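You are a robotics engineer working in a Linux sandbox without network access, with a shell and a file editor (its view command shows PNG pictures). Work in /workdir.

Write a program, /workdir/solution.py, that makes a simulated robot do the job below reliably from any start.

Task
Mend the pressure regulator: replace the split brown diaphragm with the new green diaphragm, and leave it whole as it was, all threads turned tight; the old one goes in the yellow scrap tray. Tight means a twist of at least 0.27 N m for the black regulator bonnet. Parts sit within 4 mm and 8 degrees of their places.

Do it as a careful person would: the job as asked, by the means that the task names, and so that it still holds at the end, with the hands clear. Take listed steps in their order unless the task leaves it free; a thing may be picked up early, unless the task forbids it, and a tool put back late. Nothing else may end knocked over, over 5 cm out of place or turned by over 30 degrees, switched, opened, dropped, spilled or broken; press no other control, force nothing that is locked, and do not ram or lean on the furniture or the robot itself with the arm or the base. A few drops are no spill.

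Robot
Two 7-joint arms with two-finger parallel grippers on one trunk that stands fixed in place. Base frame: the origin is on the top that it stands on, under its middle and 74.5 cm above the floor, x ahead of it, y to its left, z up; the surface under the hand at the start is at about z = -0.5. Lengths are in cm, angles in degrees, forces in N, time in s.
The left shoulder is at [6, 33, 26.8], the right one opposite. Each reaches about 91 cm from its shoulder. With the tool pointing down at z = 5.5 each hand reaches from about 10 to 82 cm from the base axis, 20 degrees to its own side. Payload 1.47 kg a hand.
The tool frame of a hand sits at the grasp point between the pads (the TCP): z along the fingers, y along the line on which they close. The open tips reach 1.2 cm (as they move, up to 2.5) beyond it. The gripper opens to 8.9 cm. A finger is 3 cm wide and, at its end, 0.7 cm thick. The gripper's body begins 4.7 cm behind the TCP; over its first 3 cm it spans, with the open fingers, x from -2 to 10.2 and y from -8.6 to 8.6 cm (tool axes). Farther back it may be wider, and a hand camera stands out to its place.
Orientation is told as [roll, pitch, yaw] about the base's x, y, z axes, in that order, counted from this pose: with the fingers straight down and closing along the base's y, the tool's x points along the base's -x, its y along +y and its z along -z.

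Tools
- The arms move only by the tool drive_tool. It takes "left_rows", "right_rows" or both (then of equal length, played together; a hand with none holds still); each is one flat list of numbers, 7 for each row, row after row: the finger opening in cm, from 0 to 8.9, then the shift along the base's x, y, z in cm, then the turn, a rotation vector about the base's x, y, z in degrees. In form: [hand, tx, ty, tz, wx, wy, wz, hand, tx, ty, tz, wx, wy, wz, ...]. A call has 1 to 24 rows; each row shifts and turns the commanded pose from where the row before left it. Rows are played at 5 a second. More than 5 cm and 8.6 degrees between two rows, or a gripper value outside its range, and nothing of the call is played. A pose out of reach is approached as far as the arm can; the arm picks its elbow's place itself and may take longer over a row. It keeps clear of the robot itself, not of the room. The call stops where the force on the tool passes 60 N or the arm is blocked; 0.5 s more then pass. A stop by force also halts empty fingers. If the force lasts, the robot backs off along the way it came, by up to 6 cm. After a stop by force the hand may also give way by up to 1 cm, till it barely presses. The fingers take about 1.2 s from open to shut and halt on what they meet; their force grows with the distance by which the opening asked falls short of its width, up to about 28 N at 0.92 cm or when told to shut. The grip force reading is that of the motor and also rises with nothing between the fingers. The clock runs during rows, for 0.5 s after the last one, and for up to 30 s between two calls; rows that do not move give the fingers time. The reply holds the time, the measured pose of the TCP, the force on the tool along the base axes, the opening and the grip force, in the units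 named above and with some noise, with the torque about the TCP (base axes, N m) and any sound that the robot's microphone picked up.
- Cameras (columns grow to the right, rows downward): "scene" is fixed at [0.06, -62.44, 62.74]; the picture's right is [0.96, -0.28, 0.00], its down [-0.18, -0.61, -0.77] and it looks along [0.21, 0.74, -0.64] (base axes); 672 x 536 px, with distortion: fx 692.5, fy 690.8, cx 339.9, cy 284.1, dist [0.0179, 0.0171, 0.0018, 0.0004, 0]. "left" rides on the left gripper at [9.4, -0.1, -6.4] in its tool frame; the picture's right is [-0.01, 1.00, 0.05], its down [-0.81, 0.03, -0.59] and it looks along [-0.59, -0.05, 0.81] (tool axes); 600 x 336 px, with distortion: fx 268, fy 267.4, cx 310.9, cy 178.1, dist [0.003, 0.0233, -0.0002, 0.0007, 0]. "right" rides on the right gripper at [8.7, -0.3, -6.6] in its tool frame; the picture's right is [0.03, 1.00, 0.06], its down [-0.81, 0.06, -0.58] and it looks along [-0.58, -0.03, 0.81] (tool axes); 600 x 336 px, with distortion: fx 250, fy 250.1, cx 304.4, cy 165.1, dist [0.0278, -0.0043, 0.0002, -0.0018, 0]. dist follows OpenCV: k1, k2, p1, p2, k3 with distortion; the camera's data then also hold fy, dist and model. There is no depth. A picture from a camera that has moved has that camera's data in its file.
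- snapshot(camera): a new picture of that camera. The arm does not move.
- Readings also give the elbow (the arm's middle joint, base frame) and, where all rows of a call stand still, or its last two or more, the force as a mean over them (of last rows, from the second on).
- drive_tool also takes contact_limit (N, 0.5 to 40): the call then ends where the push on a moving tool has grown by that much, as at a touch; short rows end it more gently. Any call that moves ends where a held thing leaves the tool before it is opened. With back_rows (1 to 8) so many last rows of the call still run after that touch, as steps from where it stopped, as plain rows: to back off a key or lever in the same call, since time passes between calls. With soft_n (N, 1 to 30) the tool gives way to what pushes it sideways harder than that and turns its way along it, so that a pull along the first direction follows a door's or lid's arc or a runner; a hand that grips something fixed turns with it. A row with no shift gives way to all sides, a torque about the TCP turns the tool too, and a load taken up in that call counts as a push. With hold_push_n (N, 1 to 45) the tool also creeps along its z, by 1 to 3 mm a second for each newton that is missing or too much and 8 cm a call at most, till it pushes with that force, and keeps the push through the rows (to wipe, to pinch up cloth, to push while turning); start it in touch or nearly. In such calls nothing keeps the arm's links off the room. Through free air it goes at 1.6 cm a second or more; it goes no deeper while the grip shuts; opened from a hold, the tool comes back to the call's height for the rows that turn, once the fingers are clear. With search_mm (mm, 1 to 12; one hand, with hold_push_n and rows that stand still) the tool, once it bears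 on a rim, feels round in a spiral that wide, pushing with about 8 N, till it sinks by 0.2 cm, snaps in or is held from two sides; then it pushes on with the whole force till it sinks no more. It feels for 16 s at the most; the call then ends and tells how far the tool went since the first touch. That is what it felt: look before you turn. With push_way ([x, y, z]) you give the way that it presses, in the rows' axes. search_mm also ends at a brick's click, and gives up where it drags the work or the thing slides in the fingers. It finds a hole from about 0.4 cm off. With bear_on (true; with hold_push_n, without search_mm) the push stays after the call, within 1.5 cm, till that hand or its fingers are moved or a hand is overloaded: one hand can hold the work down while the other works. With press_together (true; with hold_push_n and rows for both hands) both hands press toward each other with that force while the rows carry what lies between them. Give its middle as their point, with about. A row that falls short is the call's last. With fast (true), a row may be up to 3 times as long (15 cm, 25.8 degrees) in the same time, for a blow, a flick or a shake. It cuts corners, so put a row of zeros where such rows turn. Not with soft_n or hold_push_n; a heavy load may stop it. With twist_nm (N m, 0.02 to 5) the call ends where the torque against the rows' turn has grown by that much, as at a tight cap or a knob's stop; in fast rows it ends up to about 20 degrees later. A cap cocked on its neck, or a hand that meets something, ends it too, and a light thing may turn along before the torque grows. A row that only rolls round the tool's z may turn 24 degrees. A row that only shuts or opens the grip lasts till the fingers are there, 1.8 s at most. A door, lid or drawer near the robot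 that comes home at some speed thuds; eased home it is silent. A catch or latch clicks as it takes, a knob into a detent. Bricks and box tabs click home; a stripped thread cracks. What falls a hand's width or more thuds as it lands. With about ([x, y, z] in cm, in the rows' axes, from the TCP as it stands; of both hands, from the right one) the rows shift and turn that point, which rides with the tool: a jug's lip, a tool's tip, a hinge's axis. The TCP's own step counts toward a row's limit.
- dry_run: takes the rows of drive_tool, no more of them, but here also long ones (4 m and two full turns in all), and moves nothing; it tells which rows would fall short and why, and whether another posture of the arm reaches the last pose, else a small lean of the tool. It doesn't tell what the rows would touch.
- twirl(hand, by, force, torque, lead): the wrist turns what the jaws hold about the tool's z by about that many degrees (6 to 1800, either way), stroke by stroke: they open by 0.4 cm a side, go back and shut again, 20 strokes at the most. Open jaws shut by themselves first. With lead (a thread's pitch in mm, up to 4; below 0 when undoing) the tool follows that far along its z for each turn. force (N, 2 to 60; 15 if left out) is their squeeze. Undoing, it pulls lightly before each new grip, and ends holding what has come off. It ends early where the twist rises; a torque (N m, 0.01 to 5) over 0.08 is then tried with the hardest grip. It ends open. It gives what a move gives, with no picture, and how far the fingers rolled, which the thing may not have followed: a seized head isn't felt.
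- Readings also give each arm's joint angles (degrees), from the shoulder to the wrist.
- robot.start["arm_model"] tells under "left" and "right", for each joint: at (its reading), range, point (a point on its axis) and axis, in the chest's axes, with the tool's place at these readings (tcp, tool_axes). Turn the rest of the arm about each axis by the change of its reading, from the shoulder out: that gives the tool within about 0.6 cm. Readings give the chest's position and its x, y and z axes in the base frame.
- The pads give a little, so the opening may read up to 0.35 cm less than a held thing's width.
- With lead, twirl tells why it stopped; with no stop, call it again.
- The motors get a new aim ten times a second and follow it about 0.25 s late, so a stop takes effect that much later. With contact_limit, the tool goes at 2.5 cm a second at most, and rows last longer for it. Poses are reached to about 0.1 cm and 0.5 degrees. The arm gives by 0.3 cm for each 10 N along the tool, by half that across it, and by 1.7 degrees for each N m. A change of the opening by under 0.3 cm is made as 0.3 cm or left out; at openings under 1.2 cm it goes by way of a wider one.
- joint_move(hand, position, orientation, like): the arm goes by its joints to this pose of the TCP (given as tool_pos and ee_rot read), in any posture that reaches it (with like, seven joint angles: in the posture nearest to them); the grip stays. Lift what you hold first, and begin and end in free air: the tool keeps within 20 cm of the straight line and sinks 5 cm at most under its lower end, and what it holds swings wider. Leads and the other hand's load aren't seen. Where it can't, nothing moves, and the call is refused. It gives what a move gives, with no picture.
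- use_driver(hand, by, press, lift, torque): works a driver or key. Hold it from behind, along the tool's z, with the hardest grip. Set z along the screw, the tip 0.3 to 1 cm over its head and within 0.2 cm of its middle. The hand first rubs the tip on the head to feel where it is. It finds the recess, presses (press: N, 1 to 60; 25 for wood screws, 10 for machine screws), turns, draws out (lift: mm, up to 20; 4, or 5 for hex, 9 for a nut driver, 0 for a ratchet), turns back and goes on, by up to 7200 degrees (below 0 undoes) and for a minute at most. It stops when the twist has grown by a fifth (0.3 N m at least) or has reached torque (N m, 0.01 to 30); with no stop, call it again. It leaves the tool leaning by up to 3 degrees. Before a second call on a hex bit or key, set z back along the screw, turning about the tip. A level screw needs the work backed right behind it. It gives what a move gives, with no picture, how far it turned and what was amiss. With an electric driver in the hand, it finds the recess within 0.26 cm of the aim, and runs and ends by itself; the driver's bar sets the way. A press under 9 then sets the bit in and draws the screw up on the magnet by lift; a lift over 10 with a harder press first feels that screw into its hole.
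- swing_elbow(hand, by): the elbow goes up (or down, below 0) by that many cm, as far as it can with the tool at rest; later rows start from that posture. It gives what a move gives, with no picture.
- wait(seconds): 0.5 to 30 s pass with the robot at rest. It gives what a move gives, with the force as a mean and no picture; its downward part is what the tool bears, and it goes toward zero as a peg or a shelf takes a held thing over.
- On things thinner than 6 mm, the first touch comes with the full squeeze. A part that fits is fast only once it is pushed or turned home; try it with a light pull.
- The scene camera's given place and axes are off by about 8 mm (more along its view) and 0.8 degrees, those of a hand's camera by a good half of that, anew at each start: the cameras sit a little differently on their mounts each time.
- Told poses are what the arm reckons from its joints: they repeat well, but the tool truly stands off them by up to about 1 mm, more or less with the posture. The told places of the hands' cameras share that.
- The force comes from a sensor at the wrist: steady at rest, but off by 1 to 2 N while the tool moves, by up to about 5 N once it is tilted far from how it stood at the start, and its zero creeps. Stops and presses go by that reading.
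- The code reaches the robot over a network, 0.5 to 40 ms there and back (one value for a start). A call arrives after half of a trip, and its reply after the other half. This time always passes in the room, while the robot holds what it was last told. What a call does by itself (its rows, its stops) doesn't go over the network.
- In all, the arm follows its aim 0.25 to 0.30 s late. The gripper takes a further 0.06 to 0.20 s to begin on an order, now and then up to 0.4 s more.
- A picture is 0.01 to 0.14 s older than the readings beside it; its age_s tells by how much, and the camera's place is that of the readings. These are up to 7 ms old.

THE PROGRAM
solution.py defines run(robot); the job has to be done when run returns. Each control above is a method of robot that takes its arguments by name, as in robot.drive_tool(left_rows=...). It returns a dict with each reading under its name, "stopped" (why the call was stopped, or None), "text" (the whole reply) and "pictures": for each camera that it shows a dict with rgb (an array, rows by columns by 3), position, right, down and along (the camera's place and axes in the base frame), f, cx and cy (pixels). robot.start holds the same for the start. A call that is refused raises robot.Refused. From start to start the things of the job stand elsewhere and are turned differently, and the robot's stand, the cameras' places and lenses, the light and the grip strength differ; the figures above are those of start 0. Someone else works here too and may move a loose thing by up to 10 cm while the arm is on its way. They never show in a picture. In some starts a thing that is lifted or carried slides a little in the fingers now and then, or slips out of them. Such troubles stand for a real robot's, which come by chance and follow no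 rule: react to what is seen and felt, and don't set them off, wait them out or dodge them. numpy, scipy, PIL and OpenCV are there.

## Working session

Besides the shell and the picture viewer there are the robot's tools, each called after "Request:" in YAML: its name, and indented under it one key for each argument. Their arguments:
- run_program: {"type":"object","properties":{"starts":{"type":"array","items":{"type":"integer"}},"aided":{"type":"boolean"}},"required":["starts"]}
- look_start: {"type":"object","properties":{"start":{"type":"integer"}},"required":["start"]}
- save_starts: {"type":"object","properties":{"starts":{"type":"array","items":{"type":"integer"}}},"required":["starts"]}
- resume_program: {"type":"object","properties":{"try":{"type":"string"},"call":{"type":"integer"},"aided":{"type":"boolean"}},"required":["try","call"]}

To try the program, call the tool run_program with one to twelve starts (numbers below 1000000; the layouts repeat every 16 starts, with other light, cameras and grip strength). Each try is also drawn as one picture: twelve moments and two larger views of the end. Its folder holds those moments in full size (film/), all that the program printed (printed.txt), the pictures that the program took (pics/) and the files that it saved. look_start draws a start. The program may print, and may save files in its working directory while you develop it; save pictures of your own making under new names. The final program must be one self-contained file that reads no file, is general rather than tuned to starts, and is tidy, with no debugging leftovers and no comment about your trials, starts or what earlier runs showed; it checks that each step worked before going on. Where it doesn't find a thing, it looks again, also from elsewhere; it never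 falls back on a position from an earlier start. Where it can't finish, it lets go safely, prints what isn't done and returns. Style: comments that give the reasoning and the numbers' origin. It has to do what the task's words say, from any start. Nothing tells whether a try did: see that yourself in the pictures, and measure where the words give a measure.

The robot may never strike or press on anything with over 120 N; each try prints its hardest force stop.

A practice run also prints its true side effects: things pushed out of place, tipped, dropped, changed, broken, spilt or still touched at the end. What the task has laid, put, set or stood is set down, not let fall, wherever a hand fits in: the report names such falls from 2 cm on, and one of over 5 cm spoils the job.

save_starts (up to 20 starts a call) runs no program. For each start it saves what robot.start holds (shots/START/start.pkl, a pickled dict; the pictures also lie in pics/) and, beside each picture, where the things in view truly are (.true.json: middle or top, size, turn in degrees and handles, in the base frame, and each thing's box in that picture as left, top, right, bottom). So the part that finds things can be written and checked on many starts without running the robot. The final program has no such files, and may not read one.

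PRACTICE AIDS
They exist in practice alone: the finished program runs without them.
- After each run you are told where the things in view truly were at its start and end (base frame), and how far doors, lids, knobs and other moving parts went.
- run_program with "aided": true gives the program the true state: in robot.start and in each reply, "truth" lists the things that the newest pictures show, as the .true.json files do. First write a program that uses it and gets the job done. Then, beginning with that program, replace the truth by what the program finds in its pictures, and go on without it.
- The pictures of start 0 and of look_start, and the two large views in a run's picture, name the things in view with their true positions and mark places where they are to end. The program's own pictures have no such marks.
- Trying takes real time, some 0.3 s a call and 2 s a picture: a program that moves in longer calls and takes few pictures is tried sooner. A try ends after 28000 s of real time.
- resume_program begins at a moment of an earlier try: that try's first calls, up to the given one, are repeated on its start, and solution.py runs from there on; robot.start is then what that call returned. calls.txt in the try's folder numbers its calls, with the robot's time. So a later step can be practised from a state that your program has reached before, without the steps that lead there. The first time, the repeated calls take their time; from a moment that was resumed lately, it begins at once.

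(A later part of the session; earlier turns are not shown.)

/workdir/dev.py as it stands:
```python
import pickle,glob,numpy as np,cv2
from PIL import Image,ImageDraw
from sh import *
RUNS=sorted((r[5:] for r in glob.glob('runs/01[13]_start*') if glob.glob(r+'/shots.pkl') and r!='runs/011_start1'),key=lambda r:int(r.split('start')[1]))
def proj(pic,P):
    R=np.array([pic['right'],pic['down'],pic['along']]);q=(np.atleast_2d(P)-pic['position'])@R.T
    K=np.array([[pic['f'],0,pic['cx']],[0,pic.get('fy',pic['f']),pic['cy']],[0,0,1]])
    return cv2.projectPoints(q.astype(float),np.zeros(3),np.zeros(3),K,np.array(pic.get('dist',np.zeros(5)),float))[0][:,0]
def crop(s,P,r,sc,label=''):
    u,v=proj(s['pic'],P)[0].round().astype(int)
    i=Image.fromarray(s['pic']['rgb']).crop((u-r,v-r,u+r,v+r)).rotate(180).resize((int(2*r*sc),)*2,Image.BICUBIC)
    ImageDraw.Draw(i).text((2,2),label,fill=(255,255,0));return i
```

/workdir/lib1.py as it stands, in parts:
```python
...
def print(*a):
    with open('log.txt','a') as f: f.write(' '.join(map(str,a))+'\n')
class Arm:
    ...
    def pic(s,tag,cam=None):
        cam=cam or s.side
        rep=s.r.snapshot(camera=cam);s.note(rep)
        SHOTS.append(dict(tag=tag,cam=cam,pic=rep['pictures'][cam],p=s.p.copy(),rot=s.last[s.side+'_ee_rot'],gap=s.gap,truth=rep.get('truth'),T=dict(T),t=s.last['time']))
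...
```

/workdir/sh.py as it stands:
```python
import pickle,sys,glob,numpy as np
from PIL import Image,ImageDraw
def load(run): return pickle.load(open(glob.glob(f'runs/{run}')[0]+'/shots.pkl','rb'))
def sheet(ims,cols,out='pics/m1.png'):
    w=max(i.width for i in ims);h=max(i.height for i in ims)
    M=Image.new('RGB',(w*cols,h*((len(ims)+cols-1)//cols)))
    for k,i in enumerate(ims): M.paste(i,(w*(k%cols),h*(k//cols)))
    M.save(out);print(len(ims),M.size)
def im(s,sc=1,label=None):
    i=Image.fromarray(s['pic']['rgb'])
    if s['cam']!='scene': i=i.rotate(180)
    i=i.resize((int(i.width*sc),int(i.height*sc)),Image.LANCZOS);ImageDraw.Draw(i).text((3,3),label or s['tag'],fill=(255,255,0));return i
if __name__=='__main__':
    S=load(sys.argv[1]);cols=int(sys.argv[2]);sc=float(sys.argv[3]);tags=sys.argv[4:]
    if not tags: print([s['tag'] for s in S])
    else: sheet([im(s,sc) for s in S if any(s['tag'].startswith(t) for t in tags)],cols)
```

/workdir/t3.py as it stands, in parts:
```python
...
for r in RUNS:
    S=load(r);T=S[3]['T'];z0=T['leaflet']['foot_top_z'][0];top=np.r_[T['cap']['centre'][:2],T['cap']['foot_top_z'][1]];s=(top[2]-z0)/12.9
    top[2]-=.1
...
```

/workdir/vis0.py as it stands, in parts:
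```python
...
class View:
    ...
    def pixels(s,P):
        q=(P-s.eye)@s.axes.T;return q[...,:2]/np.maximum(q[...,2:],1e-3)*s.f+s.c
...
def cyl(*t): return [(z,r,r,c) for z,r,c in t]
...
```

```bash
cd /workdir && cat >> vis0.py <<'E'
SH=dict(new=(cyl((.25,1.83,'green'),(.35,1.02,'brass'),(1.45,.55,'brass')),0),old=(cyl((.25,1.83,'brown'),(.35,1.02,'brass'),(1.45,.55,'brass')),0),
 ring=(cyl((1.05,1.82,'white')),1.44),spring=(cyl((3.2,.92,'yellow')),.61),
 seat=(cyl((.65,.55,'brass'),(1.35,1.12,'brass'),(1.75,.92,'steel'),(2.15,.92,'steel'),(3.4,.35,'brass')),0),
 bonnet=([(2,2.45,2.45,'black'),(2.9,2.45,1.74,'black'),(6.3,1.74,1.74,'black'),(8.15,1.35,1.35,'red')],0),cap=(cyl((1.8,1.35,'red')),0))
E
cat > t4.py <<'E'
from dev import *
from vis0 import *
import matplotlib;matplotlib.use('Agg');import matplotlib.pyplot as plt
CAL=pickle.load(open('cal.pkl','rb'))
def circ(c,r,z,a0=0,a1=6.28):
    a=np.linspace(a0,a1,16);return c+np.c_[r*np.cos(a),r*np.sin(a),z+0*a]
def samp(v,P):
    px=v.pixels(P).round().astype(int);ok=(px>=0).all(1)&(px<[600,336]).all(1);px=px[ok]
    return np.median(cv2.blur(v.rgb,(3,3))[px[:,1],px[:,0]],0) if ok.mean()>.7 else None
fig,ax=plt.subplots(1,2,figsize=(18,9));col=dict(green='g',brass='orange',white='c',yellow='gold',red='r',mat='b',tray='olive',brown='brown',finger='k',steel='m')
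for r in RUNS:
    S=load(r);fix,A,z0,s=CAL[r];W=[]
    for x in S:
        if x['cam']!='right':continue
        w=x['tag'].split();k=w[-1]
        if w[0] not in('near','far','survey','tray'):continue
        v=View(x['pic'],fix);R=Rot.from_euler('xyz',x['rot'],degrees=True).as_matrix()@np.diag([-1,1,-1])
        fg=samp(v,x['p']+np.array([[a,sg*(x['gap']/2+.3),z] for a in(-.5,0,.5,1) for sg in(1,-1) for z in np.linspace(-2,.5,8)])@R.T)
        W.append(fg);out=[('finger',fg)]
        if k in SH and len(w)==2:
            t=x['T'][k];f=np.r_[t['centre'][:2],t['foot_top_z'][0]]
            for n,rr,z in dict(new=[('green',1.45,.25),('brass',.2,1.5)],ring=[('white',1.63,1.05),('mat',3,0)],spring=[('yellow',.77,3.1),('mat',3,0)],seat=[('brass',.1,3.),('steel',.72,2.15)],bonnet=[('red',.8,8.2)])[k]: out.append((n,samp(v,circ(f,rr*s,z*s))))
        if k=='old':out.append(('brown',samp(v,circ(np.r_[A[:2],z0],1.45*s,5.5*s))))
        if k in('tray','survey') and 'tray' in x['T']: out.append(('tray',samp(v,circ(np.array(x['T']['tray']['centre']),2.5,0))))
        for n,c in out:
            if c is None:continue
            for a,cc in zip(ax,(c+3,c/W[0]*W[0].mean()+3)): l=np.log(cc);a.plot(l[0]-l[1],l[1]-l[2],'.',color=col[n])
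    W=np.array(W);print(r,W[0].round(),np.log(W[:,0]/W[:,2]).std().round(3),W.mean(1).min().round(),W.mean(1).max().round())
for a in ax:a.grid();a.set_xlabel('log R/G');a.set_ylabel('log G/B')
plt.tight_layout();plt.savefig('pics/m1.png',dpi=80)
E
python t4.py
```

```text
Traceback (most recent call last):
  File "/workdir/t4.py", line 3, in <module>
    import matplotlib;matplotlib.use('Agg');import matplotlib.pyplot as plt
    ^^^^^^^^^^^^^^^^^
ModuleNotFoundError: No module named 'matplotlib'
```

View /workdir/pics/m1.png

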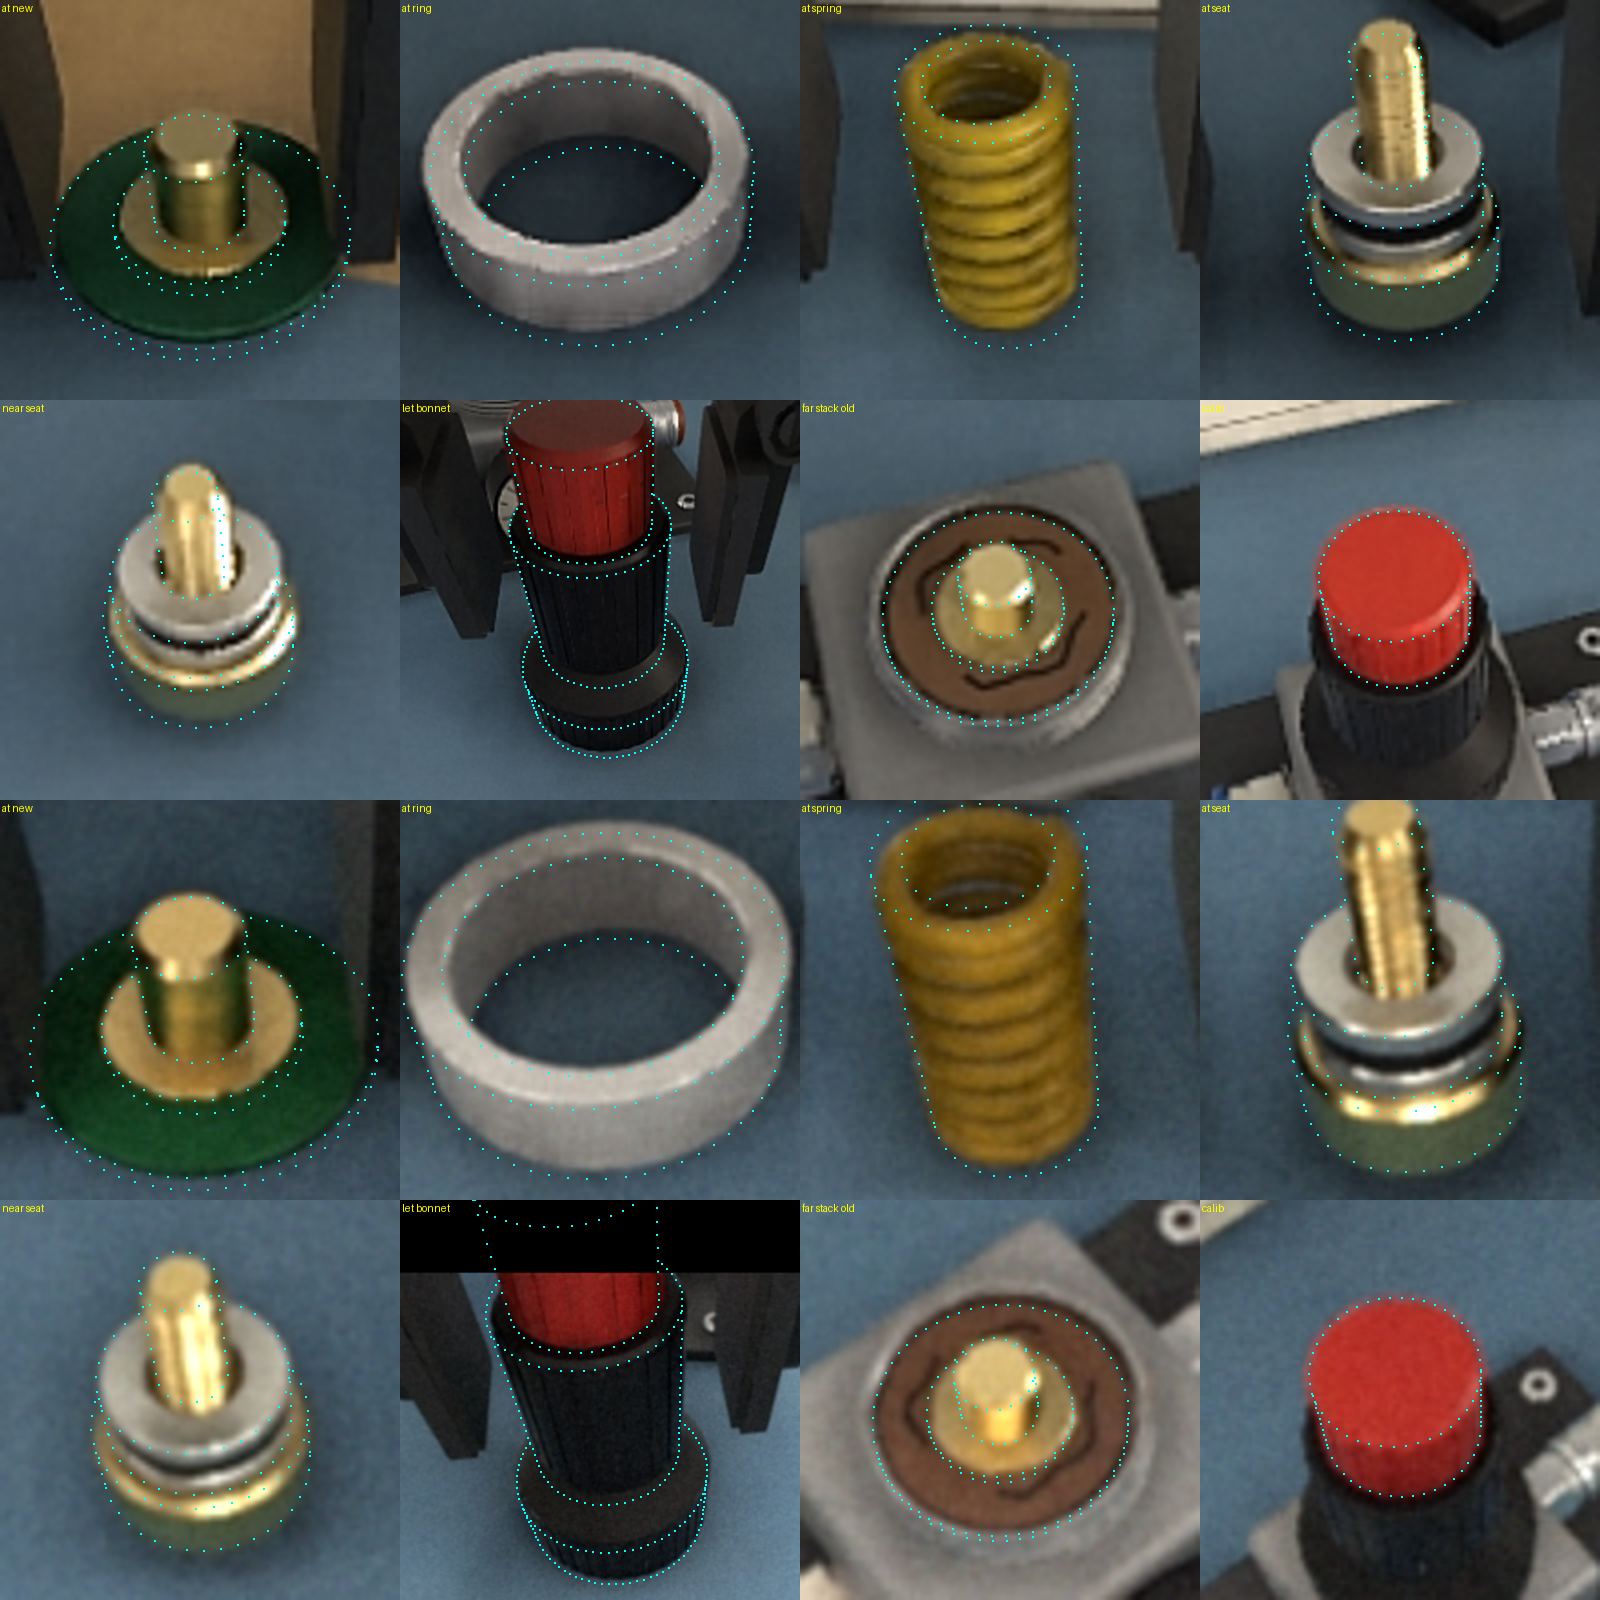

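```bash
cd /workdir && python - <<'E'
s=open('t4.py').read()
s=s.replace("import matplotlib;matplotlib.use('Agg');import matplotlib.pyplot as plt\n","""class Ax:
    def __init__(s):
        s.i=Image.new('RGB',(640,600),'white');s.d=ImageDraw.Draw(s.i)
        for t in np.arange(-1,2.1,.25):
            s.d.line([s.xy(t,-1),s.xy(t,3)],fill='#ddd' if t else '#888');s.d.line([s.xy(-2,t),s.xy(3,t)],fill='#ddd' if t else '#888');s.d.text(s.xy(t,-.6),str(t),fill='black');s.d.text(s.xy(-1.3,t),str(t),fill='black')
    def xy(s,x,y): return (270+200*x,460-200*y)
    def plot(s,x,y,m,color):
        x,y=s.xy(x,y);s.d.ellipse((x-2,y-2,x+2,y+2),fill=color)
""").replace("fig,ax=plt.subplots(1,2,figsize=(18,9));col=dict(green='g',brass='orange',white='c',yellow='gold',red='r',mat='b',tray='olive',brown='brown',finger='k',steel='m')","ax=[Ax(),Ax()];col=dict(green='green',brass='orange',white='cyan',yellow='gold',red='red',mat='blue',tray='olive',brown='brown',finger='black',steel='magenta')")
s=s[:s.index('for a in ax:a.grid')]+"sheet([a.i for a in ax],2)\n"
open('t4.py','w').write(s)
E
python t4.py
```

```text
011_start0 [38. 36. 34.] 0.052 20.0 39.0
013_start1 [24. 21. 17.] 0.08 21.0 40.0
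011_start2 [33. 30. 27.] 0.08 18.0 38.0
011_start3 [35. 30. 28.] 0.067 20.0 38.0
013_start4 [34. 34. 34.] 0.04 25.0 40.0
013_start5 [26. 24. 26.] 0.053 22.0 41.0
013_start6 [39. 37. 33.] 0.042 20.0 58.0
013_start7 [32. 30. 26.] 0.069 23.0 37.0Traceback (most recent call last):
  File "/workdir/t4.py", line 34, in <module>
    for a,cc in zip(ax,(c+3,c/W[0]*W[0].mean()+3)): l=np.log(cc);a.plot(l[0]-l[1],l[1]-l[2],'.',color=col[n])
                            ~^~~~~
TypeError: unsupported operand type(s) for /: 'float' and 'NoneType'
```

```bash
cd /workdir && sed -i 's/        W.append(fg);/        if fg is None: continue\n        W.append(fg);/; s/ok.mean()>.7/ok.mean()>.5/' t4.py && python t4.py | tail -8
```

```text
013_start8 [31. 33. 30.] 0.048 23.0 37.0
013_start9 [37. 30. 26.] 0.066 21.0 36.0
013_start10 [32. 32. 28.] 0.081 30.0 45.0
013_start11 [38. 37. 34.] 0.088 24.0 38.0
013_start12 [30. 29. 29.] 0.052 18.0 33.0
013_start13 [29. 28. 29.] 0.039 28.0 34.0
013_start14 [38. 33. 30.] 0.056 27.0 44.0
2 (1280, 600)
```

View /workdir/pics/m1.png

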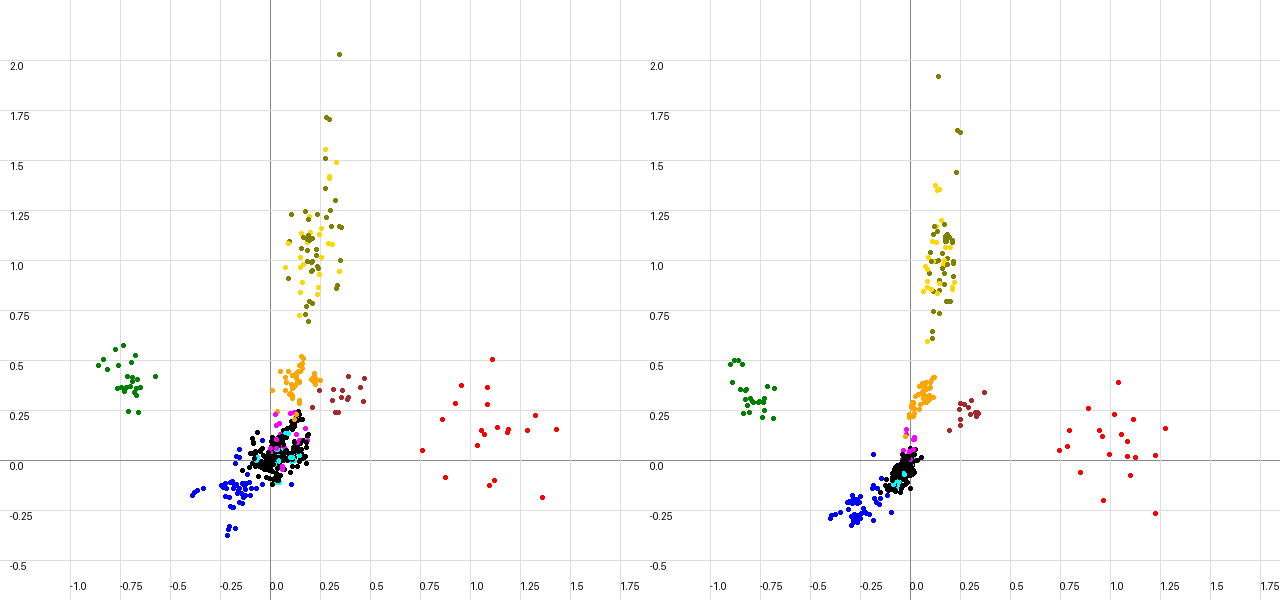

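```bash
cd /workdir && cat > t5.py <<'E'
from dev import *
from vis0 import *
CAL=pickle.load(open('cal.pkl','rb'))
def white(x):
    v=View(x['pic']);R=Rot.from_euler('xyz',x['rot'],degrees=True).as_matrix()@np.diag([-1,1,-1])
    px=v.pixels(x['p']+np.array([[a,sg*(x['gap']/2+.3),z] for a in(-.5,0,.5,1) for sg in(1,-1) for z in np.linspace(-1.5,.5,8)])@R.T).round().astype(int).clip(0,[599,335])
    c=np.median(cv2.blur(v.rgb,(5,5))[px[:,1],px[:,0]],0);return c/c.mean()
X,Y=np.meshgrid(np.arange(75,-10,-.5),np.arange(60,-65,-.5),indexing='ij')
ims=[]
for r in RUNS:
    S=load(r);fix,A,z0,s=CAL[r];M=[];B=[]
    for x in [S[0],S[1],S[2],S[4],S[8]]:
        v=View(x['pic'],fix*(x['cam']=='right'));rgb=cv2.GaussianBlur(v.rgb,(0,0),1.2)/white(x);l=np.log(rgb+3);a=l[...,0]-l[...,1];b=l[...,1]-l[...,2]
        px=v.pixels(np.dstack([X,Y,z0+0*X])).astype(np.float32)
        mat=(a+b<-.2)&(a>-.55)&(b<.05)
        M.append(cv2.remap(mat.astype(np.float32),px,None,1));B.append(cv2.remap(rgb,px,None,1))
    m=np.sum(np.array(M)>.9,0)
    i=Image.fromarray(np.hstack([np.where(B[1]>0,B[1],np.where(B[2]>0,B[2],B[0])),np.dstack([np.where(m>0,80+m*35,0)]*3)]).clip(0,255).astype(np.uint8));ImageDraw.Draw(i).text((2,2),r,fill=(255,255,0));ims.append(i)
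sheet(ims,3)
E
python t5.py
```

```text
15 (1500, 850)
```

View /workdir/pics/m1.png

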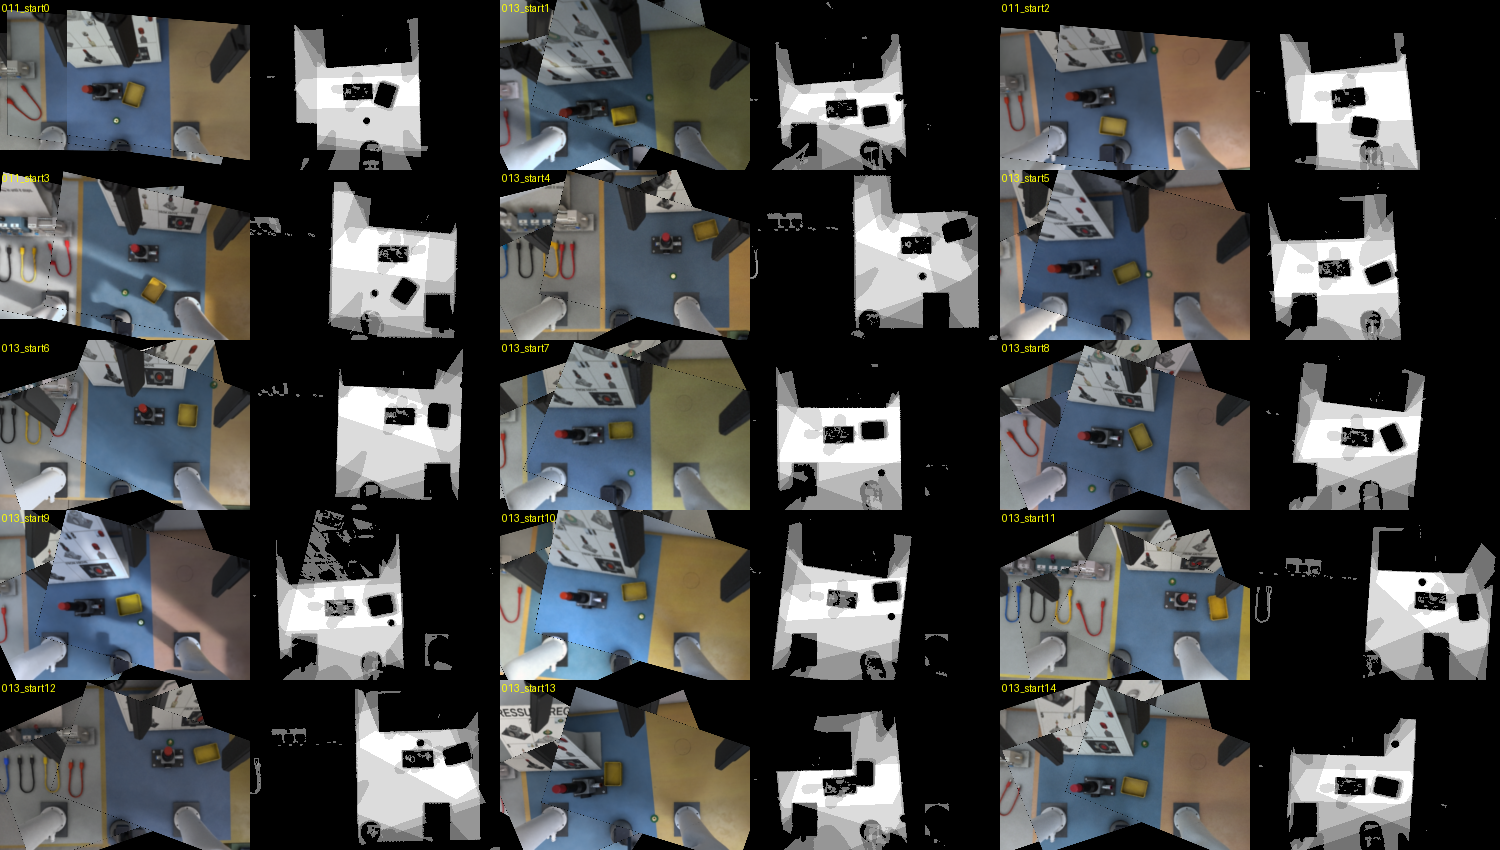

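```bash
cd /workdir && python - <<'E'
from dev import *
from vis0 import *
ims=[]
for st in range(44):
    d=pickle.load(open(f'shots/{st}/start.pkl','rb'));pic=d['pictures']['scene']
    for h in('right','left'):
        p=np.array(d[h+'_tool_pos'])+[-2,0,10];u,v=proj(pic,p)[0];dist=(p-pic['position'])@pic['along'];r=int(16*pic['f']/dist)
        if dist>10 and r*.6<u<672-r*.6 and r*.6<v<536-r and len(ims)<8:
            i=Image.fromarray(pic['rgb']);D=ImageDraw.Draw(i)
            for q in [[0,0,0],[0,0,4.7],[0,0,10],[0,0,15],[-9.4,0,6.4],[-9.4,4,6.4],[-9.4,-4,6.4]]:
                x,y=proj(pic,np.array(d[h+'_tool_pos'])+q)[0];D.ellipse((x-1,y-1,x+1,y+1),fill='red')
            ims.append(i.crop((int(u-r),int(v-r),int(u+r),int(v+r))).resize((330,330),Image.BICUBIC))
CAL=pickle.load(open('cal.pkl','rb'));r='013_start6';S=load(r);fix,A,z0,s=CAL[r];Rz=Rot.from_euler('z',-2,degrees=True)
def box(D,v,x0,x1,y0,y1,z0_,z1,c):
    P=np.r_[A[:2],z0]+s*Rz.apply([[x,y,z] for z in(z0_,z1) for x,y in((x0,y0),(x1,y0),(x1,y1),(x0,y1),(x0,y0))]);px=v.pixels(P)*3+1
    D.line([tuple(p) for p in px[5:]],fill=c)
for x in [x for x in S if x['tag'] in('far stack old','tray')]+[S[8],S[9]]:
    v=View(x['pic'],fix);i=Image.fromarray(np.clip(v.rgb*1.4,0,255).astype(np.uint8)).resize((1800,1008),Image.BICUBIC);D=ImageDraw.Draw(i)
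    box(D,v,-4.2,4.2,-7,7,0,.5,'cyan');box(D,v,-2.7,2.7,-2.7,2.7,0,4.6,'lime');box(D,v,-.8,.8,-6.5,5.5,0,2.7,'red');box(D,v,-4.6,-3,-2,2,0,2.7,'yellow')
    u,w=v.pixels(np.r_[A[:2],z0+2])*3;ims.append(i.crop((u-260,w-260,u+260,w+260)).rotate(180).resize((330,330)))
sheet(ims,4)
E
```

```text
12 (1320, 990)
```

View /workdir/pics/m1.png

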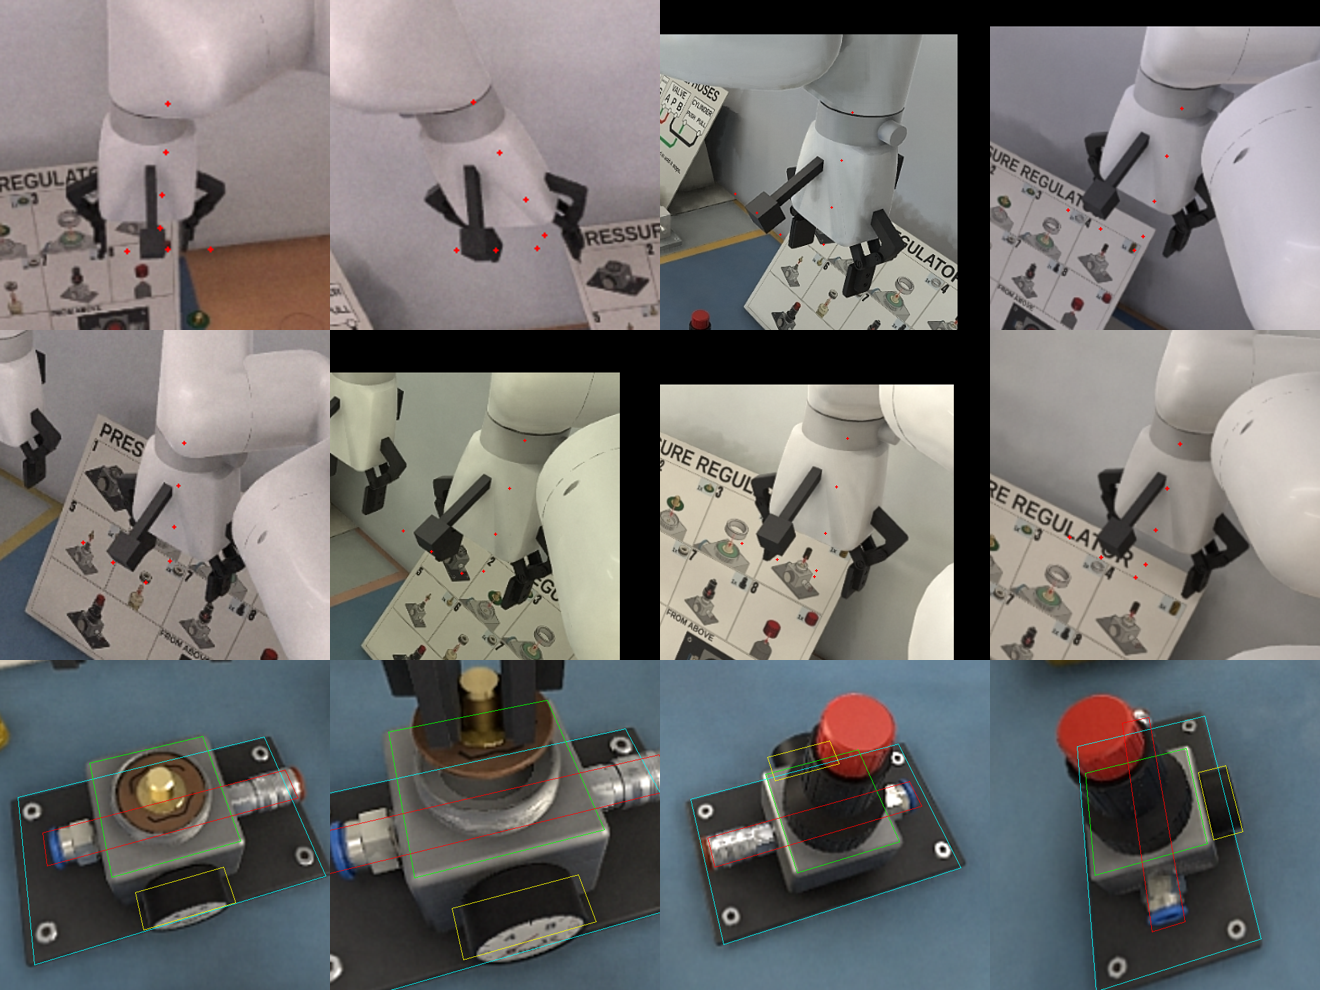

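```bash
cd /workdir && grep -h -E "^tq|snug|free after" runs/013_*/log.txt | cut -c1-130 | head -24; grep -h "^in " runs/013_*/log.txt | awk '{print $2,$4}' | sort | awk '{a[$1]=a[$1]" "$2}END{for(k in a)print k,a[k]}'; python - <<'E'
import pickle
d=pickle.load(open('shots/0/start.pkl','rb'))
for h in('left','right'):
    m=d['arm_model'][h];print(m.keys() if isinstance(m,dict) else type(m))
    for j in m['joints']:print(j)
E
```

```text
free after 5 t 99.0 p [20.79 14.43 11.39] yaw -0.3 F [-0.2  0.  -1.6] T [-0.01 -0.04  0.01] gap 3.66 J [  68   13    4  120   -1  
snug 5 t 352.7 p [20.82 14.4  11.16] yaw -24.6 F [ 0.  -0.4  0.6] T [ 0.08  0.07 -0.12] gap 3.59 J [ 62  14  11 120  -4  46 -80]
tq 0.24 0.24 0.26 0.25 0.26 0.52
free after 4 t 85.5 p [30.68 14.11 11.85] yaw 0.1 F [-0.1  0.1 -0.7] T [-0.01 -0.02 -0.01] gap 3.48 J [  67   19   -5  111    2   
free after 5 t 110.3 p [ 29.58 -29.66  11.86] yaw -37.5 F [-0.3 -0.1 -0.7] T [ 0.   -0.03  0.  ] gap 3.63 J [  19  -41  -13  170  
snug 5 t 384.3 p [ 29.61 -29.75  11.33] yaw -108.1 F [-0.1 -0.3  0. ] T [ 0.07  0.   -0.24] gap 3.63 J [ 16 -40  -9 170  -8  50 -5
tq 0.28 0.31 0.3 0.36 0.35 0.33 0.36 0.71
free after 4 t 102.7 p [ 35.82 -23.55  11.67] yaw -27.4 F [ 0.   0.1 -0.6] T [-0.02  0.   -0.01] gap 3.73 J [  32  -22  -16  158  
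snug 4 t 337.4 p [ 35.81 -23.49  11.07] yaw -68.6 F [-0.2  0.4  0.4] T [ 0.   -0.02 -0.23] gap 3.73 J [ 25 -20  -8 158  -4  42 -91
tq 0.23 0.25 0.26 0.29 0.31 0.33 0.33 0.34 0.48
free after 3 t 62.6 p [18.58 14.9  23.4 ] yaw -96.3 F [ 0.1 -0.3 -0.3] T [0.04 0.01 0.  ] gap 0.0 J [ 14   8  64 112  -8  63  -3]
free after 4 t 85.3 p [22.18  9.89 11.78] yaw 0.0 F [-2.8  1.2 -1.9] T [0.1  0.18 0.  ] gap 3.65 J [  57    7   12  129   -2   45 
snug 4 t 324.7 p [22.21  9.94 11.27] yaw -141.4 F [-0.2  0.4  0.3] T [-0.01 -0.04 -0.16] gap 3.65 J [ 50   8  20 128  -4  44  33]
tq 0.2 0.21 0.25 0.28 0.28 0.29 0.29 0.8
free after 4 t 94.4 p [ 37.48 -22.91  11.82] yaw -27.2 F [ 0.4 -0.2 -0.6] T [0.04 0.06 0.  ] gap 3.39 J [  30  -17  -13  154   -6 
snug 4 t 341.9 p [ 37.48 -22.84  11.38] yaw 93.3 F [-0.8 -0.1  0.6] T [ 0.03 -0.07 -0.18] gap 3.45 J [ -3 -18  21 154  10  42  97]
tq 0.21 0.22 0.26 0.29 0.32 0.35 0.37 0.37 0.37 0.54
free after 4 t 82.4 p [26.01 17.96 12.35] yaw 0.3 F [-0.4  2.9 -1.8] T [0.21 0.06 0.  ] gap 3.71 J [  74   21   -6  107    3   51 
snug 4 t 313.5 p [25.98 17.93 11.71] yaw -67.3 F [-0.2 -0.7  0.7] T [ 0.1   0.04 -0.14] gap 3.71 J [ 66  22   3 108  -2  50 -43]
tq 0.21 0.22 0.24 0.22 0.23 0.29 0.23 0.19 0.36 0.55
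free after 3 t 89.4 p [ 36.99 -14.48  10.99] yaw -14.1 F [ 3.  -0.6 -1.8] T [-0.08 -0.18  0.  ] gap 3.48 J [  44  -10  -14  149   
free after 3 t 80.6 p [27.84 15.92 11.97] yaw 0.1 F [-0.2 -0.3 -0.7] T [ 0.01 -0.02  0.01] gap 3.63 J [  72   20   -7  110    2   
snug 3 t 328.7 p [27.79 15.86 11.3 ] yaw -162.5 F [-0.5  0.   0.1] T [ 0.02  0.01 -0.19] gap 3.63 J [126  48 -73 108  51  66  16]
tq 0.24 0.27 0.31 0.31 0.35 0.36 0.36 0.35 0.61
new  -0.00 -0.00 -0.02 -0.03 -0.04 -0.05 -0.09 0.02 0.03 0.05
seat  -0.01 -0.02 -0.04 -0.06 -0.07 -0.14 0.02 0.10
ring  -0.01 -0.01 -0.48 0.00 0.02 0.04 0.06 0.09 0.10 0.15
spring  -0.00 -0.03 -0.07 -0.08 -0.10 -0.12 0.01 1.01 1.05
bonnet  0.42 0.48 0.52 0.58 0.62 0.65 0.92 1.14
dict_keys(['at', 'range', 'point', 'axis', 'slides', 'tcp', 'tool_axes'])Traceback (most recent call last):
  File "<stdin>", line 5, in <module>
KeyError: 'joints'
```

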